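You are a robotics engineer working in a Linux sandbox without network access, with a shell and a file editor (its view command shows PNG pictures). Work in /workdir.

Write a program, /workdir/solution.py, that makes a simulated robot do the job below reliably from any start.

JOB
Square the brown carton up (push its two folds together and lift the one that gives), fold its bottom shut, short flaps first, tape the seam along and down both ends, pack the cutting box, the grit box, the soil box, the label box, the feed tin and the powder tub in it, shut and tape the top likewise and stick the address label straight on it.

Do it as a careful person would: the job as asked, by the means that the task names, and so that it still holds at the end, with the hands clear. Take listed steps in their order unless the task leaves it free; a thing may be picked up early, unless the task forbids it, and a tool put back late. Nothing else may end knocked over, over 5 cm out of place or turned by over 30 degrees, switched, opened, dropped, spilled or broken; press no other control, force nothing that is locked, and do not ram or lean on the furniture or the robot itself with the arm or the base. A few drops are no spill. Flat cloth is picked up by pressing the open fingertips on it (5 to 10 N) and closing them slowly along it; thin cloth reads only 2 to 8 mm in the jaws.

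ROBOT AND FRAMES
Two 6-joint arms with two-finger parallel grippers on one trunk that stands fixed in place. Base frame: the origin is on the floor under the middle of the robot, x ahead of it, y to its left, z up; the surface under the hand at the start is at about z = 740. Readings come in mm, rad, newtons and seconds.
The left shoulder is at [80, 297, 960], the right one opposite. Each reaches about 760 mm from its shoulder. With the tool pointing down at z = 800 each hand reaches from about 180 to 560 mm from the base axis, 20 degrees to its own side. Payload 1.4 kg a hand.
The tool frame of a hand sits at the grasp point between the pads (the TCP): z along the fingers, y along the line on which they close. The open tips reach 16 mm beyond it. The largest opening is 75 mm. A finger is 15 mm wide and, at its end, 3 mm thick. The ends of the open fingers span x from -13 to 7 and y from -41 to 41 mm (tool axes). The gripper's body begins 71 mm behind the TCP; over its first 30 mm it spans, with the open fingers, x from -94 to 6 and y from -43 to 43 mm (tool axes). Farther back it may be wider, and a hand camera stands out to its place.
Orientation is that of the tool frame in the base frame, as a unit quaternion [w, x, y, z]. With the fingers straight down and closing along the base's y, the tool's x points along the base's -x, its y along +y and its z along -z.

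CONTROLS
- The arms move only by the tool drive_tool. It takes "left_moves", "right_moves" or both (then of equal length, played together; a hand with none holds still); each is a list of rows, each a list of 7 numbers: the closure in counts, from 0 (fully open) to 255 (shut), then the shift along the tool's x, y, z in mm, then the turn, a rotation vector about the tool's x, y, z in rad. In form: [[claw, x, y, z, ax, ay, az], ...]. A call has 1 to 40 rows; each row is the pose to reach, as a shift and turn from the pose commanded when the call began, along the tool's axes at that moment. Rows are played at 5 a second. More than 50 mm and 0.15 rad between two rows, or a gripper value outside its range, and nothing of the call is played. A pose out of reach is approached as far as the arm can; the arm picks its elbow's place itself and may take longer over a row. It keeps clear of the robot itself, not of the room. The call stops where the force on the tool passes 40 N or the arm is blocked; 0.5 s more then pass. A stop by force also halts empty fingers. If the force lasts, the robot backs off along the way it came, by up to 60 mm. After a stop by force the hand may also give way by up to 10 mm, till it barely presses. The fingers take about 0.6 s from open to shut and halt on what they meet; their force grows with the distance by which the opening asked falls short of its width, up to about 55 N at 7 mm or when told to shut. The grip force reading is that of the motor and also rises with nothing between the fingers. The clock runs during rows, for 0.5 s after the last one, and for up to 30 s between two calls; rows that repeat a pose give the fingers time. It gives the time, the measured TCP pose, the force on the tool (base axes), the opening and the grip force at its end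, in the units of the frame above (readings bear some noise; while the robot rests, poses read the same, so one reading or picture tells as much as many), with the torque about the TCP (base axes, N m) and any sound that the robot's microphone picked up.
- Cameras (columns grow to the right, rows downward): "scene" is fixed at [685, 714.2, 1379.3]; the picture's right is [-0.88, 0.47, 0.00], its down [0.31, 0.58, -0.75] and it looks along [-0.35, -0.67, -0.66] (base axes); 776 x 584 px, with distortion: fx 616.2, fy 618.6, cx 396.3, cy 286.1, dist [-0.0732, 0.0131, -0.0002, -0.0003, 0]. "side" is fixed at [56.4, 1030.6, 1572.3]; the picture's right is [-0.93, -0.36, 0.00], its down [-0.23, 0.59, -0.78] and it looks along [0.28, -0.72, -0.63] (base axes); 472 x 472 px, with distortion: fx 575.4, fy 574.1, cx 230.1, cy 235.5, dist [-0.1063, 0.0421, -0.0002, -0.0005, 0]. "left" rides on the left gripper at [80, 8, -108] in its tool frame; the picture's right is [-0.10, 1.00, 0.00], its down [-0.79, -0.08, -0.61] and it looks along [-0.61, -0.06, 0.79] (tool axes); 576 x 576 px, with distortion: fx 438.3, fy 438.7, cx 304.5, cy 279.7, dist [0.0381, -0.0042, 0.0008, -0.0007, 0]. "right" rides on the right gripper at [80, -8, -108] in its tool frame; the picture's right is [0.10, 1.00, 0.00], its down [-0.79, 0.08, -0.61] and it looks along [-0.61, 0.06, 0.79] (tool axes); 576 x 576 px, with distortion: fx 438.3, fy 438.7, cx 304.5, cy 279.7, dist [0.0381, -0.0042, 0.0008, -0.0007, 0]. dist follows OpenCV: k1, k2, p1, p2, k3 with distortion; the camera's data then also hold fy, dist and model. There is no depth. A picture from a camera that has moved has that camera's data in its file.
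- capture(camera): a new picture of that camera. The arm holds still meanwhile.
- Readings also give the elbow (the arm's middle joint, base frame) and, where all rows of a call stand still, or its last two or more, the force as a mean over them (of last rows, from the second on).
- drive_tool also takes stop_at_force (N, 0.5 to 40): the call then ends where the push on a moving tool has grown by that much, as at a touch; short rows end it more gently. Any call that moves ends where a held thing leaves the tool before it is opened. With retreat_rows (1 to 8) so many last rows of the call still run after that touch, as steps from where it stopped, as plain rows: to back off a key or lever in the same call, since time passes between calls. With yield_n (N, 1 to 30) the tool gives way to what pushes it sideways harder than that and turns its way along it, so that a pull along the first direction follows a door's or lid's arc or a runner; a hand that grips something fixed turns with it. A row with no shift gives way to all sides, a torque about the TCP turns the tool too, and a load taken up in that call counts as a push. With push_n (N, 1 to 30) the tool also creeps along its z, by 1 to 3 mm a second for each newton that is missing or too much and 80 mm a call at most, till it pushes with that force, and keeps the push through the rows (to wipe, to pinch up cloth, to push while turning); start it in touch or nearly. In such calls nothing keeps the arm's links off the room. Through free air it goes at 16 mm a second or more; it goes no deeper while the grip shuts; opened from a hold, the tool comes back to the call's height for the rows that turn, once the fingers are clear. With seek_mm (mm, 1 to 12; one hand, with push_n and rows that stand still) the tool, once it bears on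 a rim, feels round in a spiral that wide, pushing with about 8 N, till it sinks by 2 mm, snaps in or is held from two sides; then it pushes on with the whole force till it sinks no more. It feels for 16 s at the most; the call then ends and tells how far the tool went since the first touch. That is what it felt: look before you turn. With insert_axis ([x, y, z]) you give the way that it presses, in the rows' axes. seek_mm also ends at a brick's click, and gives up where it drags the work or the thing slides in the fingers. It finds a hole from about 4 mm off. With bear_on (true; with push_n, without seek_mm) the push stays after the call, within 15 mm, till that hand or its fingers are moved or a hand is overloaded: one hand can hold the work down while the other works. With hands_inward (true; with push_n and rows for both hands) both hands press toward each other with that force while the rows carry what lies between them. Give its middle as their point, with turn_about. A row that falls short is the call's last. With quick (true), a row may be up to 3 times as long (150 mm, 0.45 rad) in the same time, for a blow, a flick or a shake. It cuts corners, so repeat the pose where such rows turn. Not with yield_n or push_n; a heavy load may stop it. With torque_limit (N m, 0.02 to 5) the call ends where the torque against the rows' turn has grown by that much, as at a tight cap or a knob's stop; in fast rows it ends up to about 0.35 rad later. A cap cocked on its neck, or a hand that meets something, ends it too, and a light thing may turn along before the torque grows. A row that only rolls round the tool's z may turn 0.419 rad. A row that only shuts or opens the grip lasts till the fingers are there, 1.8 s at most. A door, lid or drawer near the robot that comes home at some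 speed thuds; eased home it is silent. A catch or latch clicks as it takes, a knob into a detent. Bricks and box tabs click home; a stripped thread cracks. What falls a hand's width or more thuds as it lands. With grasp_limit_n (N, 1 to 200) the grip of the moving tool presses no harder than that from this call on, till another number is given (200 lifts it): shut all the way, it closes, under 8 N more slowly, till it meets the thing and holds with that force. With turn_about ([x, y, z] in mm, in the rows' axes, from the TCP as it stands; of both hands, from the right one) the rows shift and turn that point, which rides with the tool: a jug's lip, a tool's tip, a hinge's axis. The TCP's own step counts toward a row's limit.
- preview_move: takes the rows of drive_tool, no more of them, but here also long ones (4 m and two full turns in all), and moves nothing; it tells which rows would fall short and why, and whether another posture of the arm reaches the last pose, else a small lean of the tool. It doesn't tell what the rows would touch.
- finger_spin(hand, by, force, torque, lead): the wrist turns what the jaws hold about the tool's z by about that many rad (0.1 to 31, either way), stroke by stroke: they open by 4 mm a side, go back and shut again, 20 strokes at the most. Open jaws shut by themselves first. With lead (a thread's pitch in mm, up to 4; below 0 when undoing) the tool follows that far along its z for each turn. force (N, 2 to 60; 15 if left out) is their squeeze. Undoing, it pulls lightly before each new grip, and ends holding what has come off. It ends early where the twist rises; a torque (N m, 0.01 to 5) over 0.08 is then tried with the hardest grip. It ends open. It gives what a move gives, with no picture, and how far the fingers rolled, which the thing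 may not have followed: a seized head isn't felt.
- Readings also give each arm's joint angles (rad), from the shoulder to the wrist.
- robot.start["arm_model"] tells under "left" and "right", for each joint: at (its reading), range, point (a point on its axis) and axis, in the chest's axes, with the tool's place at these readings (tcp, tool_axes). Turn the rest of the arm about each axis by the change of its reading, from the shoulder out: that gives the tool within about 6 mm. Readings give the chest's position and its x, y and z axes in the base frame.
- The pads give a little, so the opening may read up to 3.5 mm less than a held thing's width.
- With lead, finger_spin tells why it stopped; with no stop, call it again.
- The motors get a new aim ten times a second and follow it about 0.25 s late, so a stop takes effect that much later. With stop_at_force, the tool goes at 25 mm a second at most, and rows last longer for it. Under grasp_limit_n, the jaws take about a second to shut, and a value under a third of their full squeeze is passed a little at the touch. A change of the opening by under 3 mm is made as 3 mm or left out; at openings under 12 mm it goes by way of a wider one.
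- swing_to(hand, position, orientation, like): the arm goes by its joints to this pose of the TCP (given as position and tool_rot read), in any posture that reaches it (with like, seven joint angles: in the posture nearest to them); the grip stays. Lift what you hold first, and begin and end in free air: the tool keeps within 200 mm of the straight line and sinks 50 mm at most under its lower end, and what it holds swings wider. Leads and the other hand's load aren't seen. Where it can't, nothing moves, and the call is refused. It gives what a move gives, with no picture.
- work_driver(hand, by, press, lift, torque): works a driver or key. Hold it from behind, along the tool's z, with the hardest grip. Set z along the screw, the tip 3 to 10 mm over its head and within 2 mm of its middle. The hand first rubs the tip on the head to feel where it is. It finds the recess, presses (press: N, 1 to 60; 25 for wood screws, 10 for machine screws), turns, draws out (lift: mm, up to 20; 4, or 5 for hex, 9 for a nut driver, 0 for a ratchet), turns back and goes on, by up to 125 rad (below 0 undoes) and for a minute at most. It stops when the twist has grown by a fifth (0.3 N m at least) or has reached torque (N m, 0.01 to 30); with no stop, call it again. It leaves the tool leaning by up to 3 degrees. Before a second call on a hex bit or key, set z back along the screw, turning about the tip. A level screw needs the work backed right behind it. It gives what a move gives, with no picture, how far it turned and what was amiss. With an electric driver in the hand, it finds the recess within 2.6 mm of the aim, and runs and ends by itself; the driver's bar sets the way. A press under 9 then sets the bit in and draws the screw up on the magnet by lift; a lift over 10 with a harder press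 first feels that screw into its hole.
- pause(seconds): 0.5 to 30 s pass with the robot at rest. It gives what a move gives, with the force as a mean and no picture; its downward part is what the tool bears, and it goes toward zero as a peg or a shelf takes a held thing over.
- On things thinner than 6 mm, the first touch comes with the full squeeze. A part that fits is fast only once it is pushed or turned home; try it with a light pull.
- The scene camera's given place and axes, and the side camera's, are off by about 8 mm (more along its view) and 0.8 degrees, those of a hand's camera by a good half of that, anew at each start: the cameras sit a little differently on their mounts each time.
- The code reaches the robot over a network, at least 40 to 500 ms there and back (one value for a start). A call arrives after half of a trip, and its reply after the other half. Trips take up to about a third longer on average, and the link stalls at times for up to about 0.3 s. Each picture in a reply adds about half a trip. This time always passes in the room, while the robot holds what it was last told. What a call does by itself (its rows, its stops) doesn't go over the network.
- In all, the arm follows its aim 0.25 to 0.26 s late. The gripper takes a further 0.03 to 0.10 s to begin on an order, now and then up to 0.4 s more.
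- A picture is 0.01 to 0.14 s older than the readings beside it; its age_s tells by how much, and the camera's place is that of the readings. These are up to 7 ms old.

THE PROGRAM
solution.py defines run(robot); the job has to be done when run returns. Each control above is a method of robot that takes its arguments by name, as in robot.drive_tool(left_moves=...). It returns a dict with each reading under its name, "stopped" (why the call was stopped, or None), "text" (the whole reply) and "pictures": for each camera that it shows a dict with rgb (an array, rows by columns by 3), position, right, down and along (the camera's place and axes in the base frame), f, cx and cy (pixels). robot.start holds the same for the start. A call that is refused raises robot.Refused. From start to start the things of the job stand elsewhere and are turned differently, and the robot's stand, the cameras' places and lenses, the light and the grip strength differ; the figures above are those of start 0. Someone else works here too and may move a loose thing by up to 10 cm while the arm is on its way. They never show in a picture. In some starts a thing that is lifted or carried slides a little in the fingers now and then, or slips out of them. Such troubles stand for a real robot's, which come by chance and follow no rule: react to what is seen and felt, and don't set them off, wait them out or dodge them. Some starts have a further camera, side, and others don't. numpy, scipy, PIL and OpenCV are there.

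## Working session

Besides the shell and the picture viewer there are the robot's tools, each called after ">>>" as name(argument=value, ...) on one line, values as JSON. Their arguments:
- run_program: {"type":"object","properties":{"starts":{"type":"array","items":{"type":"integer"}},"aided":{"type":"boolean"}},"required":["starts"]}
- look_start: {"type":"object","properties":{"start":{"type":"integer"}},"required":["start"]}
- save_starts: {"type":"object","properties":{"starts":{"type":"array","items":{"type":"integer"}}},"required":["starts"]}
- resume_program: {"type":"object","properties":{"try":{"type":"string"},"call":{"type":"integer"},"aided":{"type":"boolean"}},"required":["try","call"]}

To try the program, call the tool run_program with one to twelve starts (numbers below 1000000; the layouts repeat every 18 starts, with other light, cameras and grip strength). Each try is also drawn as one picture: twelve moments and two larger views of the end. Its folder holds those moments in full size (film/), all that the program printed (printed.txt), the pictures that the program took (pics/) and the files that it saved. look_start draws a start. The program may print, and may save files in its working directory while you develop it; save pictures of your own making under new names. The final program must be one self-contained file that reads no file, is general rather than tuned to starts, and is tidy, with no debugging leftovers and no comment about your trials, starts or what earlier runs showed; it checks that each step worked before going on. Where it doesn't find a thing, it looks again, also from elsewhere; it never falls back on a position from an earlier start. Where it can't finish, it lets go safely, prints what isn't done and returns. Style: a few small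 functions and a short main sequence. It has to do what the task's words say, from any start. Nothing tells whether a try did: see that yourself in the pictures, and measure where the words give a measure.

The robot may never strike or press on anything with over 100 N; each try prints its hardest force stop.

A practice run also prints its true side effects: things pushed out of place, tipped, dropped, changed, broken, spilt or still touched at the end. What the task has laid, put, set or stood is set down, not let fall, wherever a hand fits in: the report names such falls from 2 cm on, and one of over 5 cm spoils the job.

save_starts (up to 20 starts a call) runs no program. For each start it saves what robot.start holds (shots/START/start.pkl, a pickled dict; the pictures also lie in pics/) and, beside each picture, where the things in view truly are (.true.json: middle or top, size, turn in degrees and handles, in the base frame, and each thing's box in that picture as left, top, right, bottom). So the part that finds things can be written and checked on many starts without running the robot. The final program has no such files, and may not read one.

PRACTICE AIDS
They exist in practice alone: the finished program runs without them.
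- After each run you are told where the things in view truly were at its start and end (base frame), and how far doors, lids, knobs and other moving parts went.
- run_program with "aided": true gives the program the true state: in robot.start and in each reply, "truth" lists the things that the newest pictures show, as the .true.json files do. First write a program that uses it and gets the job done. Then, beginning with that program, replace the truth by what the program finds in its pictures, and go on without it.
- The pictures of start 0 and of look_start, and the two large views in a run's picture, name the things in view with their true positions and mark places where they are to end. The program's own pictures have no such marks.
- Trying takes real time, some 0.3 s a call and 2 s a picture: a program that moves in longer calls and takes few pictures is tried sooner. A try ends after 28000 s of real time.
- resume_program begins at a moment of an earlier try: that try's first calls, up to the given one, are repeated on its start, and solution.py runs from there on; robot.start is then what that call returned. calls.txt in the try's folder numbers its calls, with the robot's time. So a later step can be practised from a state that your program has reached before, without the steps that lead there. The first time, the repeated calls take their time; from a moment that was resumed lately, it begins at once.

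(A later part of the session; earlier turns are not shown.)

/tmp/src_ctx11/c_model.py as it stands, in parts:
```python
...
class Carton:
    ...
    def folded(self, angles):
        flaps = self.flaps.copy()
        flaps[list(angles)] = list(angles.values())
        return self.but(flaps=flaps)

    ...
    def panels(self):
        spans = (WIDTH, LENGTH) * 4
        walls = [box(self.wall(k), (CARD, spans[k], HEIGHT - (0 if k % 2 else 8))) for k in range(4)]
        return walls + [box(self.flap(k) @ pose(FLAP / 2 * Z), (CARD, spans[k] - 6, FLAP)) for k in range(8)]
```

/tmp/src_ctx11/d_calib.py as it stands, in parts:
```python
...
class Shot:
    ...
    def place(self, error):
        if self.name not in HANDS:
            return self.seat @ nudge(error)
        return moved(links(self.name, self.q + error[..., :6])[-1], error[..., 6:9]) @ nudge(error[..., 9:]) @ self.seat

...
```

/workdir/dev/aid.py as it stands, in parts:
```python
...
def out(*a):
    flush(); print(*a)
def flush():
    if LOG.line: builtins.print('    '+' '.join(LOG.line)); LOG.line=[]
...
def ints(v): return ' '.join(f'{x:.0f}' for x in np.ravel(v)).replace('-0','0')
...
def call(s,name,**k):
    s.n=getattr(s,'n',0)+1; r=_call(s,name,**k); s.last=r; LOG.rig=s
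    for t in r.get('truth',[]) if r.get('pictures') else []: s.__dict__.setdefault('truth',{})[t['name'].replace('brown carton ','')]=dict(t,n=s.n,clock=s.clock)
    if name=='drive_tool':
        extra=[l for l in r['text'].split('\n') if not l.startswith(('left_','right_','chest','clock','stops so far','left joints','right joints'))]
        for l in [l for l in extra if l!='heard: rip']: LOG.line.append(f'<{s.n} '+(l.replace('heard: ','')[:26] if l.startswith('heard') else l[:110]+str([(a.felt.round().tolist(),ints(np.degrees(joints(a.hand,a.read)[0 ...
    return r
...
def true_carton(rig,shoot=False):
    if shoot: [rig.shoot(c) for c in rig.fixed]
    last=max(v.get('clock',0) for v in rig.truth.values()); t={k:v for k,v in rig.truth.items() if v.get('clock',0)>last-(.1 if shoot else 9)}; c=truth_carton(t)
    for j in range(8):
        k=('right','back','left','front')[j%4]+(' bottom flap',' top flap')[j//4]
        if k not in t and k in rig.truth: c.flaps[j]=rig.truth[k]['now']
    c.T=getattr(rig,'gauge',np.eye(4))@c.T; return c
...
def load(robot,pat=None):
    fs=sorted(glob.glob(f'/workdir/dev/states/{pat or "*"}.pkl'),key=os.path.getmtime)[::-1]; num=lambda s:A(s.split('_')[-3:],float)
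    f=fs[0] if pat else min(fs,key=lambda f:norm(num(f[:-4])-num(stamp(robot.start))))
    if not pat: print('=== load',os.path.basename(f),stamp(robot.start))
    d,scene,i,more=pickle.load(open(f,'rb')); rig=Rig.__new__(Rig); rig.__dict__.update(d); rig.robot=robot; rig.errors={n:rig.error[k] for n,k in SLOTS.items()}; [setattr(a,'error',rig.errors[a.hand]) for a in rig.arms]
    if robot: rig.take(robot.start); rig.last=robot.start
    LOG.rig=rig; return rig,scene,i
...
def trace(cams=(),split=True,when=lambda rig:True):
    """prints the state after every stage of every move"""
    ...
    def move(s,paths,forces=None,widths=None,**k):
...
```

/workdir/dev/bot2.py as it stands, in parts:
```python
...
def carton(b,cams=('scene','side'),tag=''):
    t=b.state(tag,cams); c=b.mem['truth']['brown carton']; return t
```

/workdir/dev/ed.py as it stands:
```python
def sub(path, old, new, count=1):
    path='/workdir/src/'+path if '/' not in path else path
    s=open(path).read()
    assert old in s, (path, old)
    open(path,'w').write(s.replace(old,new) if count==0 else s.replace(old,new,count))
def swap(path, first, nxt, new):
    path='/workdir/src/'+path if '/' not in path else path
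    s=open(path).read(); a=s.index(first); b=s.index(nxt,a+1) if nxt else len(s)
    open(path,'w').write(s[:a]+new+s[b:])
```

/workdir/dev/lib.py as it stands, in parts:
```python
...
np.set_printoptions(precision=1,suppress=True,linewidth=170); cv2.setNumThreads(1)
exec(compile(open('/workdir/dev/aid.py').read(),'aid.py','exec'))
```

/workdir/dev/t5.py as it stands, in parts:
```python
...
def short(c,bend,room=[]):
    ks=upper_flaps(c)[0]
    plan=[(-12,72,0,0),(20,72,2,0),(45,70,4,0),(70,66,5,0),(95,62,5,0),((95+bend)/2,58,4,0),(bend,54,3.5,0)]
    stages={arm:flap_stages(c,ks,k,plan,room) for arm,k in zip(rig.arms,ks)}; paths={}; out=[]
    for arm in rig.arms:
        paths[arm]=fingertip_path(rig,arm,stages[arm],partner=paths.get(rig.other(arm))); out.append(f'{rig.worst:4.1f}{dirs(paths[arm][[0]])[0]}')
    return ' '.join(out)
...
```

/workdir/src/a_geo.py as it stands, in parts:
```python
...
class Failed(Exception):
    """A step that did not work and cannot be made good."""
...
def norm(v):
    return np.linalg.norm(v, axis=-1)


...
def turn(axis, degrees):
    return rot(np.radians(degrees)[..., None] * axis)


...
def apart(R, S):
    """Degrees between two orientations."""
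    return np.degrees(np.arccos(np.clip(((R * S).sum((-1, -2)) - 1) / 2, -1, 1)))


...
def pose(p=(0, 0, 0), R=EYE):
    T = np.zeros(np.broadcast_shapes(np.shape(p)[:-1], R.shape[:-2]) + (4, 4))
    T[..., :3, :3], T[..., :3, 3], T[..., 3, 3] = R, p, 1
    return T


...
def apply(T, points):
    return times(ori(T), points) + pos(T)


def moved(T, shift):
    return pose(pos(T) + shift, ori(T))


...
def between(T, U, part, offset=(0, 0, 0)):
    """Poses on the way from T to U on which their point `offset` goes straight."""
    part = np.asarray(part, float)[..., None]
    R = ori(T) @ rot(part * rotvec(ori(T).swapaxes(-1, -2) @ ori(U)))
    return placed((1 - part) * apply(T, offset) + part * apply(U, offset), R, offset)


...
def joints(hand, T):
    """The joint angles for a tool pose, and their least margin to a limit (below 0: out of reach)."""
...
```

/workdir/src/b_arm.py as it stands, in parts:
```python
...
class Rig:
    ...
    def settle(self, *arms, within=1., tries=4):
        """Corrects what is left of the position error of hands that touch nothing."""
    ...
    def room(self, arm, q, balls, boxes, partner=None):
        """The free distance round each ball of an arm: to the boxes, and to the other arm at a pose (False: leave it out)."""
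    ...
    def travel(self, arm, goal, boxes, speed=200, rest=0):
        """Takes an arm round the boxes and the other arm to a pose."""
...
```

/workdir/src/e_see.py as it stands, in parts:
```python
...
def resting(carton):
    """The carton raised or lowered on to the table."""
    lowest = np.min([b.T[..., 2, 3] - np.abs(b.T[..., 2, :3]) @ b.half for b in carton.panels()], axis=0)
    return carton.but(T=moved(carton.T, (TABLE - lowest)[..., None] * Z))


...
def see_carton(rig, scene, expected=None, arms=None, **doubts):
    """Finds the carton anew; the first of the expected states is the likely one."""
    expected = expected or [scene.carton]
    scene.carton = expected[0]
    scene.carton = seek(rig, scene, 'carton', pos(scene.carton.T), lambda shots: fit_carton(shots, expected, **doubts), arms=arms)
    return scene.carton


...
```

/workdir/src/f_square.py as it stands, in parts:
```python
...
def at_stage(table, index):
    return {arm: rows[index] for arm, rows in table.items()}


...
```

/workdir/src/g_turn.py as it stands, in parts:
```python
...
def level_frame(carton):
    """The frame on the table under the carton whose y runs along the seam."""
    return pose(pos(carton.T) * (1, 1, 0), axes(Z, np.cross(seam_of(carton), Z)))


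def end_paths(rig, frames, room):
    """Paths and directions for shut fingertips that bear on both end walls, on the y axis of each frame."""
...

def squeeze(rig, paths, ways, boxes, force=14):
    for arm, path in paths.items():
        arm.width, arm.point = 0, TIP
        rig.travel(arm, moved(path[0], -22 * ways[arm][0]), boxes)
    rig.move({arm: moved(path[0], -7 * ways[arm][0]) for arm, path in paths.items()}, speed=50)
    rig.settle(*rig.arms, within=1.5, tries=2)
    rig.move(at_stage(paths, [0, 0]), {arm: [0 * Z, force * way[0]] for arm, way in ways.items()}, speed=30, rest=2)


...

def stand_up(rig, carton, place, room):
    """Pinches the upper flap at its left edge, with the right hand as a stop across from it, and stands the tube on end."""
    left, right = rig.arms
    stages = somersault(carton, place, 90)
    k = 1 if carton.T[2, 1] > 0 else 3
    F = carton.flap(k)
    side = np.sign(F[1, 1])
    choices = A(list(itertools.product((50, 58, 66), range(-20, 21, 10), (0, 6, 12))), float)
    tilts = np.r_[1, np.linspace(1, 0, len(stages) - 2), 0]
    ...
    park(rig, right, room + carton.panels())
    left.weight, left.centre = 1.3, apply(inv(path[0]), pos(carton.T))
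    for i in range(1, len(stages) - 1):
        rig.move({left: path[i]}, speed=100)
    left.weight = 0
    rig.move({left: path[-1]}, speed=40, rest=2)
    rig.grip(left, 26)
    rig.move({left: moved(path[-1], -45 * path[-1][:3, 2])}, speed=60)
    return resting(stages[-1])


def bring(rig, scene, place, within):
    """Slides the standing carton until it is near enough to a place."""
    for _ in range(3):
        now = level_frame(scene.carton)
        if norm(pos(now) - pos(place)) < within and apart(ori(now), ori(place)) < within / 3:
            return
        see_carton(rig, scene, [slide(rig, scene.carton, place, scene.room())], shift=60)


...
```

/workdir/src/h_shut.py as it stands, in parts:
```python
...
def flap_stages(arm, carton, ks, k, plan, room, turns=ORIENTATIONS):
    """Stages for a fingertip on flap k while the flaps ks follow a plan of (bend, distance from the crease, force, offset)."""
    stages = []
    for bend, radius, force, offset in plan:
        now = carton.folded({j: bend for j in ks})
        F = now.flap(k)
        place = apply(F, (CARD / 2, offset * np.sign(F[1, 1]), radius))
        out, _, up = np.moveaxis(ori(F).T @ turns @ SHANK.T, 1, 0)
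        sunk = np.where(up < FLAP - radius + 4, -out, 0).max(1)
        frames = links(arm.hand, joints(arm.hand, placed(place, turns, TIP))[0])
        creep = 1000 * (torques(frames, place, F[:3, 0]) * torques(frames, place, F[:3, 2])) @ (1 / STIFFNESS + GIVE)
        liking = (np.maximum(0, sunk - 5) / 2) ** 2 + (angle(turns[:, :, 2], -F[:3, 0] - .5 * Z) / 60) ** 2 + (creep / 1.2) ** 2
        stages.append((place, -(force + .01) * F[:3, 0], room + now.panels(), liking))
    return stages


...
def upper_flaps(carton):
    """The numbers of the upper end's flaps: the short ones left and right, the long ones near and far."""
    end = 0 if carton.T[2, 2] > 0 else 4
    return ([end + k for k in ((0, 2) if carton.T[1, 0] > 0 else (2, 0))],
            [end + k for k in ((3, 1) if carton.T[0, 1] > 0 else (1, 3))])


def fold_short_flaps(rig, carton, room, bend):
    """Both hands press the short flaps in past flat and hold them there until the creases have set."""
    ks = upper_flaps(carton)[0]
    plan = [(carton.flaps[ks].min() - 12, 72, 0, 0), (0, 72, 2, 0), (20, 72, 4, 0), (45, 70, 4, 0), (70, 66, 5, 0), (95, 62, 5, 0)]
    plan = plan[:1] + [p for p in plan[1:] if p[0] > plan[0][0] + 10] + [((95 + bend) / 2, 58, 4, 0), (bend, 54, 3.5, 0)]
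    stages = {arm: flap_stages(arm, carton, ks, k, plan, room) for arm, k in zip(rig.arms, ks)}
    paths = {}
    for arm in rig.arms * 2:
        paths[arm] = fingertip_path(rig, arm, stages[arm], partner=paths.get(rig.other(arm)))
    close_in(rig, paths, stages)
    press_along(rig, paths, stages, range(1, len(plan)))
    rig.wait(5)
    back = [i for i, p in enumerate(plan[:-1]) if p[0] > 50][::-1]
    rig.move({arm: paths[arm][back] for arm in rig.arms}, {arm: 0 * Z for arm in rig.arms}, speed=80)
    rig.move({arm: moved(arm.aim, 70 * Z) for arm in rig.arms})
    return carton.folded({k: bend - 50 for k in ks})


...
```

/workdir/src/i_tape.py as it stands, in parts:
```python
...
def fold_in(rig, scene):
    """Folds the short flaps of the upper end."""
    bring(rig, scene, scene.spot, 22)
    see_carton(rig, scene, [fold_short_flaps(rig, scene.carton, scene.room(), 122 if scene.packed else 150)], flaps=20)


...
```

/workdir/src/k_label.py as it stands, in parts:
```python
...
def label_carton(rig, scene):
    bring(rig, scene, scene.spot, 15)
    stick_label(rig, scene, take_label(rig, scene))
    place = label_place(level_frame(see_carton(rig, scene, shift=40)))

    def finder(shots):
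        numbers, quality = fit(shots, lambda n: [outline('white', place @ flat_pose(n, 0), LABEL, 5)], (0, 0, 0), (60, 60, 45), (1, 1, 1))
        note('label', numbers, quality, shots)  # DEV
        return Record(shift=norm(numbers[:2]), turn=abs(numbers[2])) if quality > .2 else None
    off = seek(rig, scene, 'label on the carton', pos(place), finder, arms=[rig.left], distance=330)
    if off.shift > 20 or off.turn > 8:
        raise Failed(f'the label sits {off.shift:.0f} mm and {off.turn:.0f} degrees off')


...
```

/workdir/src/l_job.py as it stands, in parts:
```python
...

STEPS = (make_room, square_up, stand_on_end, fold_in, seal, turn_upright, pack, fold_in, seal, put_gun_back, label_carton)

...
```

View /workdir/pics/a.png

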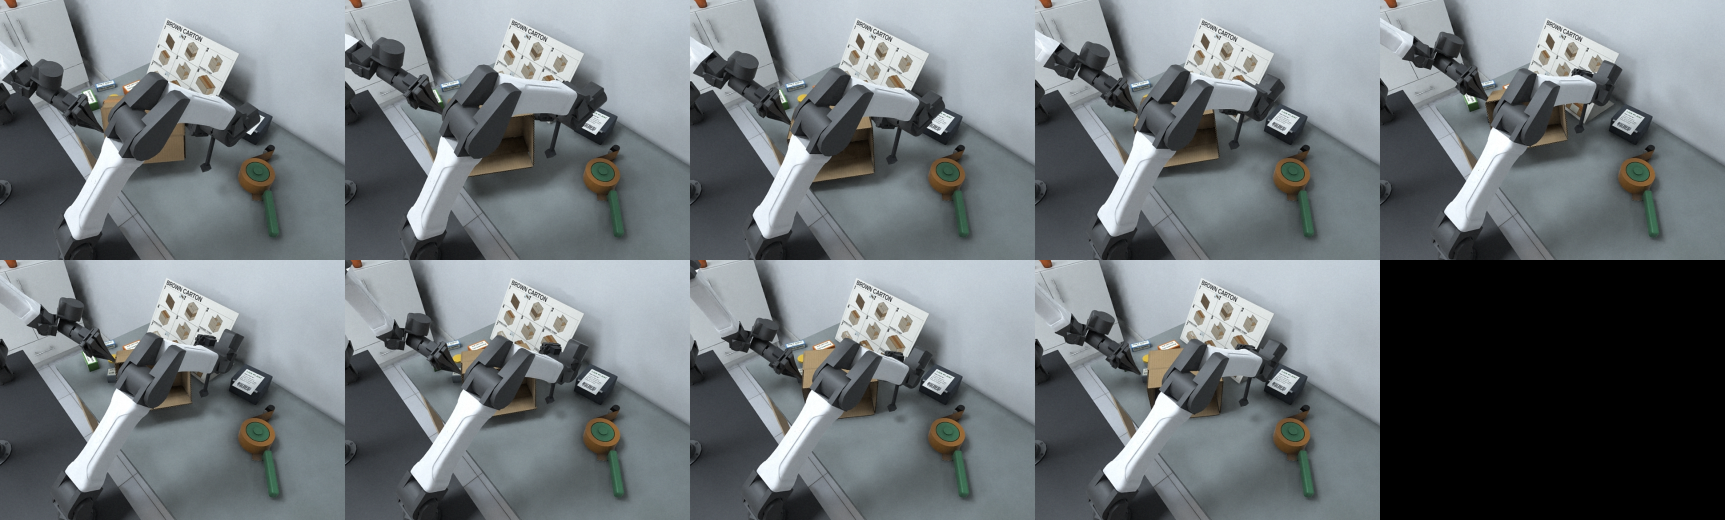

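```bash
cd /workdir; python3 - <<'E'
import sys; sys.path.insert(0,'dev')
from ed import *
swap('g_turn.py','def squeeze','def stand_up','''def carry(rig, carton, place, room, plan, squeeze, degrees=0):
    """Takes the carton between the fingertips of both hands to a place, turning it about its seam on the way.

    The plan's rows are the part of the way, the fingertips' place across the seam, their height and their push down.
    """
    plan = A(plan, float)
    frames = between(level_frame(carton), place, plan[:, 0])
    paths, ways = end_paths(rig, frames @ pose(plan[:, 1:2] * X + (TABLE + plan[:, 2:3]) * Z), room)
    forces = {arm: squeeze * way - plan[:, 3:] * Z for arm, way in ways.items()}
    for arm, path in paths.items():
        arm.width, arm.point = 0, TIP
        rig.travel(arm, moved(path[0], -22 * ways[arm][0]), room + carton.panels())
    rig.move({arm: moved(path[0], -7 * ways[arm][0]) for arm, path in paths.items()}, speed=50)
    rig.settle(*rig.arms, within=1.5, tries=2)
    rig.move(at_stage(paths, [0, 0]), {arm: [0 * Z, f[0]] for arm, f in forces.items()}, speed=30, rest=2)
    for i in range(1, len(plan)):
        rig.move(at_stage(paths, i), at_stage(forces, i), speed=50)
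    rig.settle(*rig.arms, within=4, tries=2)
    rig.move({arm: [path[-1], moved(path[-1], 25 * (Z - ways[arm][-1]))] for arm, path in paths.items()}, dict.fromkeys(paths, 0 * Z), speed=60)
    T = place @ inv(frames[0]) @ carton.T
    return resting(carton.but(T=pose(pos(T), turn(place[:3, 1], degrees) @ ori(T))))


''')
swap('g_turn.py','def bring',None,'''def bring(rig, scene, within):
    """Slides the standing carton until it is near enough to its spot."""
    for _ in range(3):
        now, height = level_frame(scene.carton), min(scene.carton.T[2, 3] - TABLE + 15, 115)
        if norm(pos(now) - pos(scene.spot)) < within and apart(ori(now), ori(scene.spot)) < within / 3:
            return
        plan = [(part, 0, height, 0) for part in (0, .5, 1)]
        see_carton(rig, scene, [carry(rig, scene.carton, scene.spot, scene.room(), plan, 9 if scene.packed else 6)], corner=10)


def stand_on_end(rig, scene):
    standing = stand_up(rig, scene.carton, scene.spot @ pose(14 * Y), scene.room())
    if see_carton(rig, scene, [standing, scene.carton], corner=8, flaps=12).T[2, 2] < .5:
        raise Failed('the carton still lies on its side')


def lay_over(rig, scene):
    """Lifts the carton off its middle, so that it swings on its side."""
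    plan = (0, -66, 114, 0), (.4, -50, 155, 0), (1, -50, 198, 0), (1, -50, 172, 0), (1, -24, 150, 2)
    laid = carry(rig, scene.carton, scene.spot @ pose(-40 * X), scene.room(), plan, 11, 90)
    if see_carton(rig, scene, [laid, scene.carton]).T[2, 2] > .5:
        raise Failed('the carton does not swing on its side')


def turn_upright(rig, scene):
    """Holds the lying carton over its bottom edge and tips it on to its bottom."""
    plan = (0, 33, 156, 0), (0, 33, 156, 3), (0, 75, 157, 3), (0, 115, 146, 2), (0, 128, 120, 1), (.5, 98, 85, 0), (1, 68, 45, 0)
    upright = carry(rig, scene.carton, scene.spot, scene.room(), plan, 11, 90)
    if see_carton(rig, scene, [upright, scene.carton], flaps=15).T[2, 2] > -.5:
        raise Failed('the carton does not come upright')
''')
sub('g_turn.py','    return resting(stages[-1])\n','    return resting(stages[-1].folded({upper_flaps(stages[-1])[0][0]: 16}))\n')
sub('l_job.py','seal, turn_upright','seal, lay_over, turn_upright')
sub('i_tape.py','bring(rig, scene, scene.spot, 22)','bring(rig, scene, 30)')
sub('j_pack.py','bring(rig, scene, scene.spot, 22)','bring(rig, scene, 22)')
sub('k_label.py','bring(rig, scene, scene.spot, 15)','bring(rig, scene, 15)',0)
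sub('h_shut.py','''        now = carton.folded({j: bend for j in ks})
''','''        now = carton.folded({j: bend + carton.flaps[j] * np.interp(bend, (45, 90), (1, 0)) * (carton.flaps[j] < 30) for j in ks})
''')
sub('h_shut.py','''    plan = [(carton.flaps[ks].min() - 12, 72, 0, 0), (0, 72, 2, 0), (20, 72, 4, 0), (45, 70, 4, 0), (70, 66, 5, 0), (95, 62, 5, 0)]
    plan = plan[:1] + [p for p in plan[1:] if p[0] > plan[0][0] + 10] + [((95 + bend) / 2, 58, 4, 0), (bend, 54, 3.5, 0)]
''','''    plan = [(*p, 0) for p in ((-16, 64, 0), (0, 64, 2), (20, 64, 4), (45, 64, 4.5), (70, 64, 5), (95, 62, 5), ((95 + bend) / 2, 58, 4), (bend, 54, 3.5))]
''')
sub('h_shut.py','''    back = [i for i, p in enumerate(plan[:-1]) if p[0] > 50][::-1]
    rig.move({arm: paths[arm][back] for arm in rig.arms}, {arm: 0 * Z for arm in rig.arms}, speed=80)''','''    rig.move(at_stage(paths, [6, 5, 4]), dict.fromkeys(paths, 0 * Z), speed=80)''')
sub('/workdir/dev/aid.py',"l[:110]+str([(a.felt.round().tolist(),ints(np.degrees(joints(a.hand,a.read)[0]))) for a in s.arms if a.hand+' hand' in l])","re.sub(r'out of reach, approached as far as the arm can: row.*?: |; short.*|the force on the tool passed its limit | \\(the readings.*|; the commanded.*','',l)[:80]")
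sub('/workdir/dev/aid.py',"if l!='heard: rip']","if l.replace(', rip','')!='heard: rip']")
E
cat dev/t15.py | head -40; cat > dev/exp.py <<'E'
from lib import *
import lib
def run(robot):
    rig,scene,i=load(robot)
    _b=lib.brief
    def b(s,tag,*arms):
        t=true_carton(s); F=scene.spot; out(f'x{(inv(F)@t.T)[0,3]:.0f} z{t.T[2,3]-740:.0f} tilt{np.degrees(np.arctan2((inv(F)@t.T)[0,2],t.T[2,2])):.0f} '+' '.join(ints(apply(inv(t.T),apply(a.T,TIP))[1:])+' e'+ints(ori(F).T@a.ahead) +';' for a in arms))
    lib.brief=b
    trace([],when=lambda r:norm(r.left.force)>3)
    lay_over(rig,scene); turn_upright(rig,scene)
    flush()
E
rm -f dev/log* pics/a.png
```

```text
from lib import *
import sys
# dry planning on the stored surveys
base=pickle.load(open('/workdir/shots/0/start.pkl','rb'))
class Fake:
    start=base; Refused=KeyError
    def swing_to(s,**k): return {}
for d in dataset("*",int(sys.argv[1]),int(sys.argv[2])):
    rig=Rig(Fake()); rig.truth=d.truth; LOG.rig=rig; LOG.verbose=True; t0=time.time()
    scene=Scene(find_board(d.points)); scene.things={n:thing(n,true_numbers(rig,n)) for n in SIZES}
    t=d.truth['brown carton']; across=turn(Z,float(t['yaw']))@X; scene.carton=lying(A(t['centre'])*[1,1,0]+(TABLE+CARD)*Z-120*across,across,2.)
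    points = np.vstack([apply(item.T, rim(item.half)) for item in scene.things.values()])
    scene.near, scene.left = min(points[:, 0].min(), scene.carton.T[0, 3] - 120), points[:, 1].max()
    fixed = scene.room(GUN, *GOODS); scene.spot=work_spot(scene,fixed); goal=elbow_room(scene,fixed); zone=working_zone(scene,goal); gun=scene.things[GUN]; home=gun.T
    LOG.line.append(f'{d.layout} near {scene.near:.0f} goal {ints(pos(goal.T)[:2])} spot {ints(pos(scene.spot)[:2])} home:{reach_costs(rig,rig.right,home@SHIFTING_GRIPS,scene.room(GUN),53).min():.0f}')
    gun.T=handy_place(rig,scene,zone); LOG.line.append(f'({ints(pos(gun.T)[:2])} {heading(gun.T[:3,0]):.0f})')
    for _ in range(6):
        names = [name for name in GOODS if clearance(apply(scene.things[name].T, rim(scene.things[name].half)), zone, table=False).min() < -10]
        if not names: break
        item = easiest(rig, scene, names); p=plan_shift(rig, scene, item, table_takes(rig, item, scene.boxes(item.name)), zone, pos(item.T))
        LOG.line.append(f'{item.name[:4]}{p.arm.hand[0]}:{p.cost:.0f}({ints(pos(item.T)[:2])}>{ints(pos(p.place)[:2])})'); item.T=p.place
        if _>3: break
    LOG.line.append(f'then {ints(pos(elbow_room(scene,scene.room()).T)[:2])}')
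    gun.T=home; scene.things={n:scene.things[n] for n in (GUN,FEEDER)}; labelling_spot(rig,scene); LOG.line.append(f't{time.time()-t0:.0f}'); flush()
```

>>> resume_program(try="098_start5", call=273, aided=true)

```text
start 5: the program ran to its end; ended at 632 s after 70 calls; force stops 0; side effects: none; picture: runs/100_start5/film.png
truly, at the start (base frame, mm): brown carton middle [450.0, -51.0, 742.0], turned -115.0 degrees; cutting box middle [375.0, 316.0, 760.0], turned -102.0 degrees; brown carton inside top [410.0, -32.0, 828.0], turned -115.0 degrees; grit box middle [418.0, 154.0, 759.0], turned 144.0 degrees; soil box middle [567.0, 254.0, 760.0], turned 174.0 degrees; label box middle [483.0, 375.0, 752.0], turned -17.0 degrees; feed tin middle [619.0, 29.0, 759.0], turned 3.0 degrees; powder tub middle [556.0, 147.0, 760.0], turned 39.0 degrees; address label middle [745.0, -257.0, 815.0], turned -80.0 degrees; brown carton back bottom flap middle [293.0, -165.0, 752.0], turned to 0.0 degrees (shut 90.0, open 0.0); brown carton front bottom flap middle [365.0, -11.0, 742.0], turned to 0.0 degrees (shut 90.0, open 0.0); brown carton right bottom flap middle [282.0, -198.0, 745.0], turned to -0.0 degrees (shut 90.0, open 0.0); brown carton left bottom flap middle [384.0, 19.0, 749.0], turned to 0.0 degrees (shut 90.0, open 0.0); brown carton back wall middle [378.0, -205.0, 752.0], turned to 178.0 degrees (shut 90.0, open 0.0); brown carton right wall middle [363.0, -237.0, 745.0], turned to 2.0 degrees (shut 90.0, open 0.0); brown carton left wall middle [465.0, -19.0, 749.0], turned to 2.0 degrees (shut 90.0, open 0.0)
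truly, at the end (base frame, mm): brown carton middle [453.0, -43.0, 915.0], turned -28.0 degrees; cutting box middle [375.0, 316.0, 760.0], turned -102.0 degrees; brown carton inside top [474.0, -4.0, 829.0], turned -28.0 degrees; grit box middle [418.0, 154.0, 759.0], turned 144.0 degrees; soil box middle [567.0, 254.0, 760.0], turned 174.0 degrees; label box middle [483.0, 375.0, 752.0], turned -17.0 degrees; feed tin middle [452.0, 242.0, 759.0], turned 63.0 degrees; powder tub middle [556.0, 147.0, 760.0], turned 39.0 degrees; address label middle [745.0, -257.0, 815.0], turned -80.0 degrees; brown carton front top flap middle [409.0, -126.0, 915.0], turned to 1.0 degrees (shut 90.0, open 0.0); brown carton left top flap middle [301.0, -64.0, 828.0], turned to 1.0 degrees (shut 90.0, open 0.0); brown carton left wall middle [342.0, 16.0, 829.0], turned to 92.1 degrees (shut 90.0, open 0.0); brown carton left bottom flap middle [403.0, 37.0, 827.0], turned to 89.9 degrees (shut 90.0, open 0.0); brown carton front bottom flap middle [477.0, 2.0, 872.0], turned to 90.2 degrees (shut 90.0, open 0.0); brown carton right top flap middle [516.0, -178.0, 829.0], turned to -0.0 degrees (shut 90.0, open 0.0); brown carton back top flap middle [403.0, -123.0, 742.0], turned to 0.9 degrees (shut 90.0, open 0.0)
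truly, parts that move: brown carton back bottom flap turns from 90 (shut) to 0 (open) degrees: 0 at the start, 0 to 90.3 on the way, 90.1 at the end; brown carton front bottom flap turns from 90 (shut) to 0 (open) degrees: 0 at the start, 0 to 90.3 on the way, 90.2 at the end; brown carton right bottom flap turns from 90 (shut) to 0 (open) degrees: -0 at the start, -0 to 91.5 on the way, 89.9 at the end; brown carton left bottom flap turns from 90 (shut) to 0 (open) degrees: 0 at the start, 0 to 91.7 on the way, 89.9 at the end; brown carton back wall turns from 90 (shut) to 0 (open) degrees: 178 at the start, 87.9 to 178 on the way, 87.9 at the end; brown carton right wall turns from 90 (shut) to 0 (open) degrees: 2 at the start, 2 to 92.1 on the way, 92.1 at the end; brown carton left wall turns from 90 (shut) to 0 (open) degrees: 2 at the start, 2 to 92.1 on the way, 92.1 at the end; brown carton right top flap turns from 90 (shut) to 0 (open) degrees: -0 at the start, -0 to -0 on the way, -0 at the end
```

```bash
cd /workdir; cat dev/log*.txt | cut -c1-330
```

```text
=== load 05-1048_5_273_550.80_290.9_500.2.pkl 550.80_290.8_500.2
x-7 z161 tilt24 -61 -16 e-3 -2 24; -47 -12 e17 7 10;
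x-78 z155 tilt88 -64 -6 e-10 -2 30; -57 -8 e14 6 5;
x-82 z133 tilt90 -60 -4 e-12 -2 30; -53 -7 e14 6 8;
x-44 z107 tilt78 -55 1 e-1 6 11; -48 -1 e15 13 6;
x-46 z89 tilt90 -45 -15 e0 17 -9; -67 -11 e6 -15 1;
x-46 z89 tilt90 -88 -15 e0 12 8; -97 -12 e5 -9 6;
  c305 at 376 -89 h139 k92 f[90 90 90 90 0 0 1 1] | guess 9 0 0 r1 | seen 3 0 0 r0 k0 q65/4
    tip:5
x-49 z90 tilt90 -71 45 e1 1 9; -71 48 e10 8 3;
x-15 z94 tilt96 -76 44 e-7 9 8; -74 47 e12 15 10;
x19 z94 tilt101 -77 43 e-13 2 17; -80 45 e18 10 19;
x31 z91 tilt103 -73 45 e-18 -15 41; -81 43 e26 -2 33;
x30 z90 tilt102 -35 55 e-17 -13 38; -58 48 e38 -1 46;
x42 z88 tilt90 10 43 e-15 -15 39; -41 49 e48 -1 82;
x35 z89 tilt91 46 80 e11 8 3; 52 14 e6 -4 -13;
x34 z89 tilt90 10 80 e3 9 14; -4 17 e18 -10 20;
  c343 at 438 -40 h152 k92 f[90 90 90 90 0 1 1 1] | guess -26 -20 -36 r91 | seen 2 1 0 r0 k-0 q72/4
Traceback (most recent call last):
  File "solution.py", line 7, in run
    exp.run(robot)
    ~~~~~~~^^^^^^^
  File "/workdir/dev/exp.py", line 10, in run
    lay_over(rig,scene); turn_upright(rig,scene)
                         ~~~~~~~~~~~~^^^^^^^^^^^
  File "/workdir/src/g_turn.py", line 131, in turn_upright
    raise Failed('the carton does not come upright')
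lib.Failed: the carton does not come upright
```

```bash
cd /workdir; ls; wc -l src/*.py dev/*.py; cat solution.py; cat dev/exp.py
```

```text
dev
pics
runs
shots
solution.py
src
start0
tab.py
   223 src/a_geo.py
   288 src/b_arm.py
    37 src/c_model.py
   210 src/d_calib.py
   250 src/e_see.py
   238 src/f_square.py
   131 src/g_turn.py
   121 src/h_shut.py
   136 src/i_tape.py
   213 src/j_pack.py
   129 src/k_label.py
    40 src/l_job.py
   153 dev/aid.py
    73 dev/ba.py
    97 dev/bot2.py
    48 dev/calib.py
   200 dev/d_calib_old.py
     9 dev/ed.py
    11 dev/exp.py
    28 dev/fit1.py
    28 dev/fit2.py
    17 dev/fl.py
    13 dev/fr.py
    15 dev/fr2.py
    27 dev/gauge.py
    42 dev/kin.py
    16 dev/lay.py
     5 dev/lib.py
    16 dev/mkset.py
    22 dev/plan18.py
    89 dev/rob.py
     7 dev/sh.py
    33 dev/survey.py
    25 dev/t1.py
    14 dev/t10.py
    23 dev/t11.py
    18 dev/t12.py
    11 dev/t13.py
    18 dev/t14.py
    24 dev/t15.py
     7 dev/t16.py
    15 dev/t17.py
     4 dev/t18.py
    18 dev/t2.py
     6 dev/t3.py
    23 dev/t4.py
    18 dev/t5.py
     6 dev/t6.py
    16 dev/t7.py
    15 dev/t8.py
    17 dev/t9.py
    51 dev/tape.py
    16 dev/tcal.py
    15 dev/truecam.py
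  3325 total
import sys; sys.path.insert(0,'/workdir/dev')
def run(robot):
    import contextlib, traceback, os
    with open(f'/workdir/dev/log_{os.getpid()}.txt','a',buffering=1) as f, contextlib.redirect_stdout(f):
        try:
            import exp
            exp.run(robot)
        except Exception: traceback.print_exc(file=f)
from lib import *
import lib
def run(robot):
    rig,scene,i=load(robot)
    _b=lib.brief
    def b(s,tag,*arms):
        t=true_carton(s); F=scene.spot; out(f'x{(inv(F)@t.T)[0,3]:.0f} z{t.T[2,3]-740:.0f} tilt{np.degrees(np.arctan2((inv(F)@t.T)[0,2],t.T[2,2])):.0f} '+' '.join(ints(apply(inv(t.T),apply(a.T,TIP))[1:])+' e'+ints(ori(F).T@a.ahead) +';' for a in arms))
    lib.brief=b
    trace([],when=lambda r:norm(r.left.force)>3)
    lay_over(rig,scene); turn_upright(rig,scene)
    flush()
```

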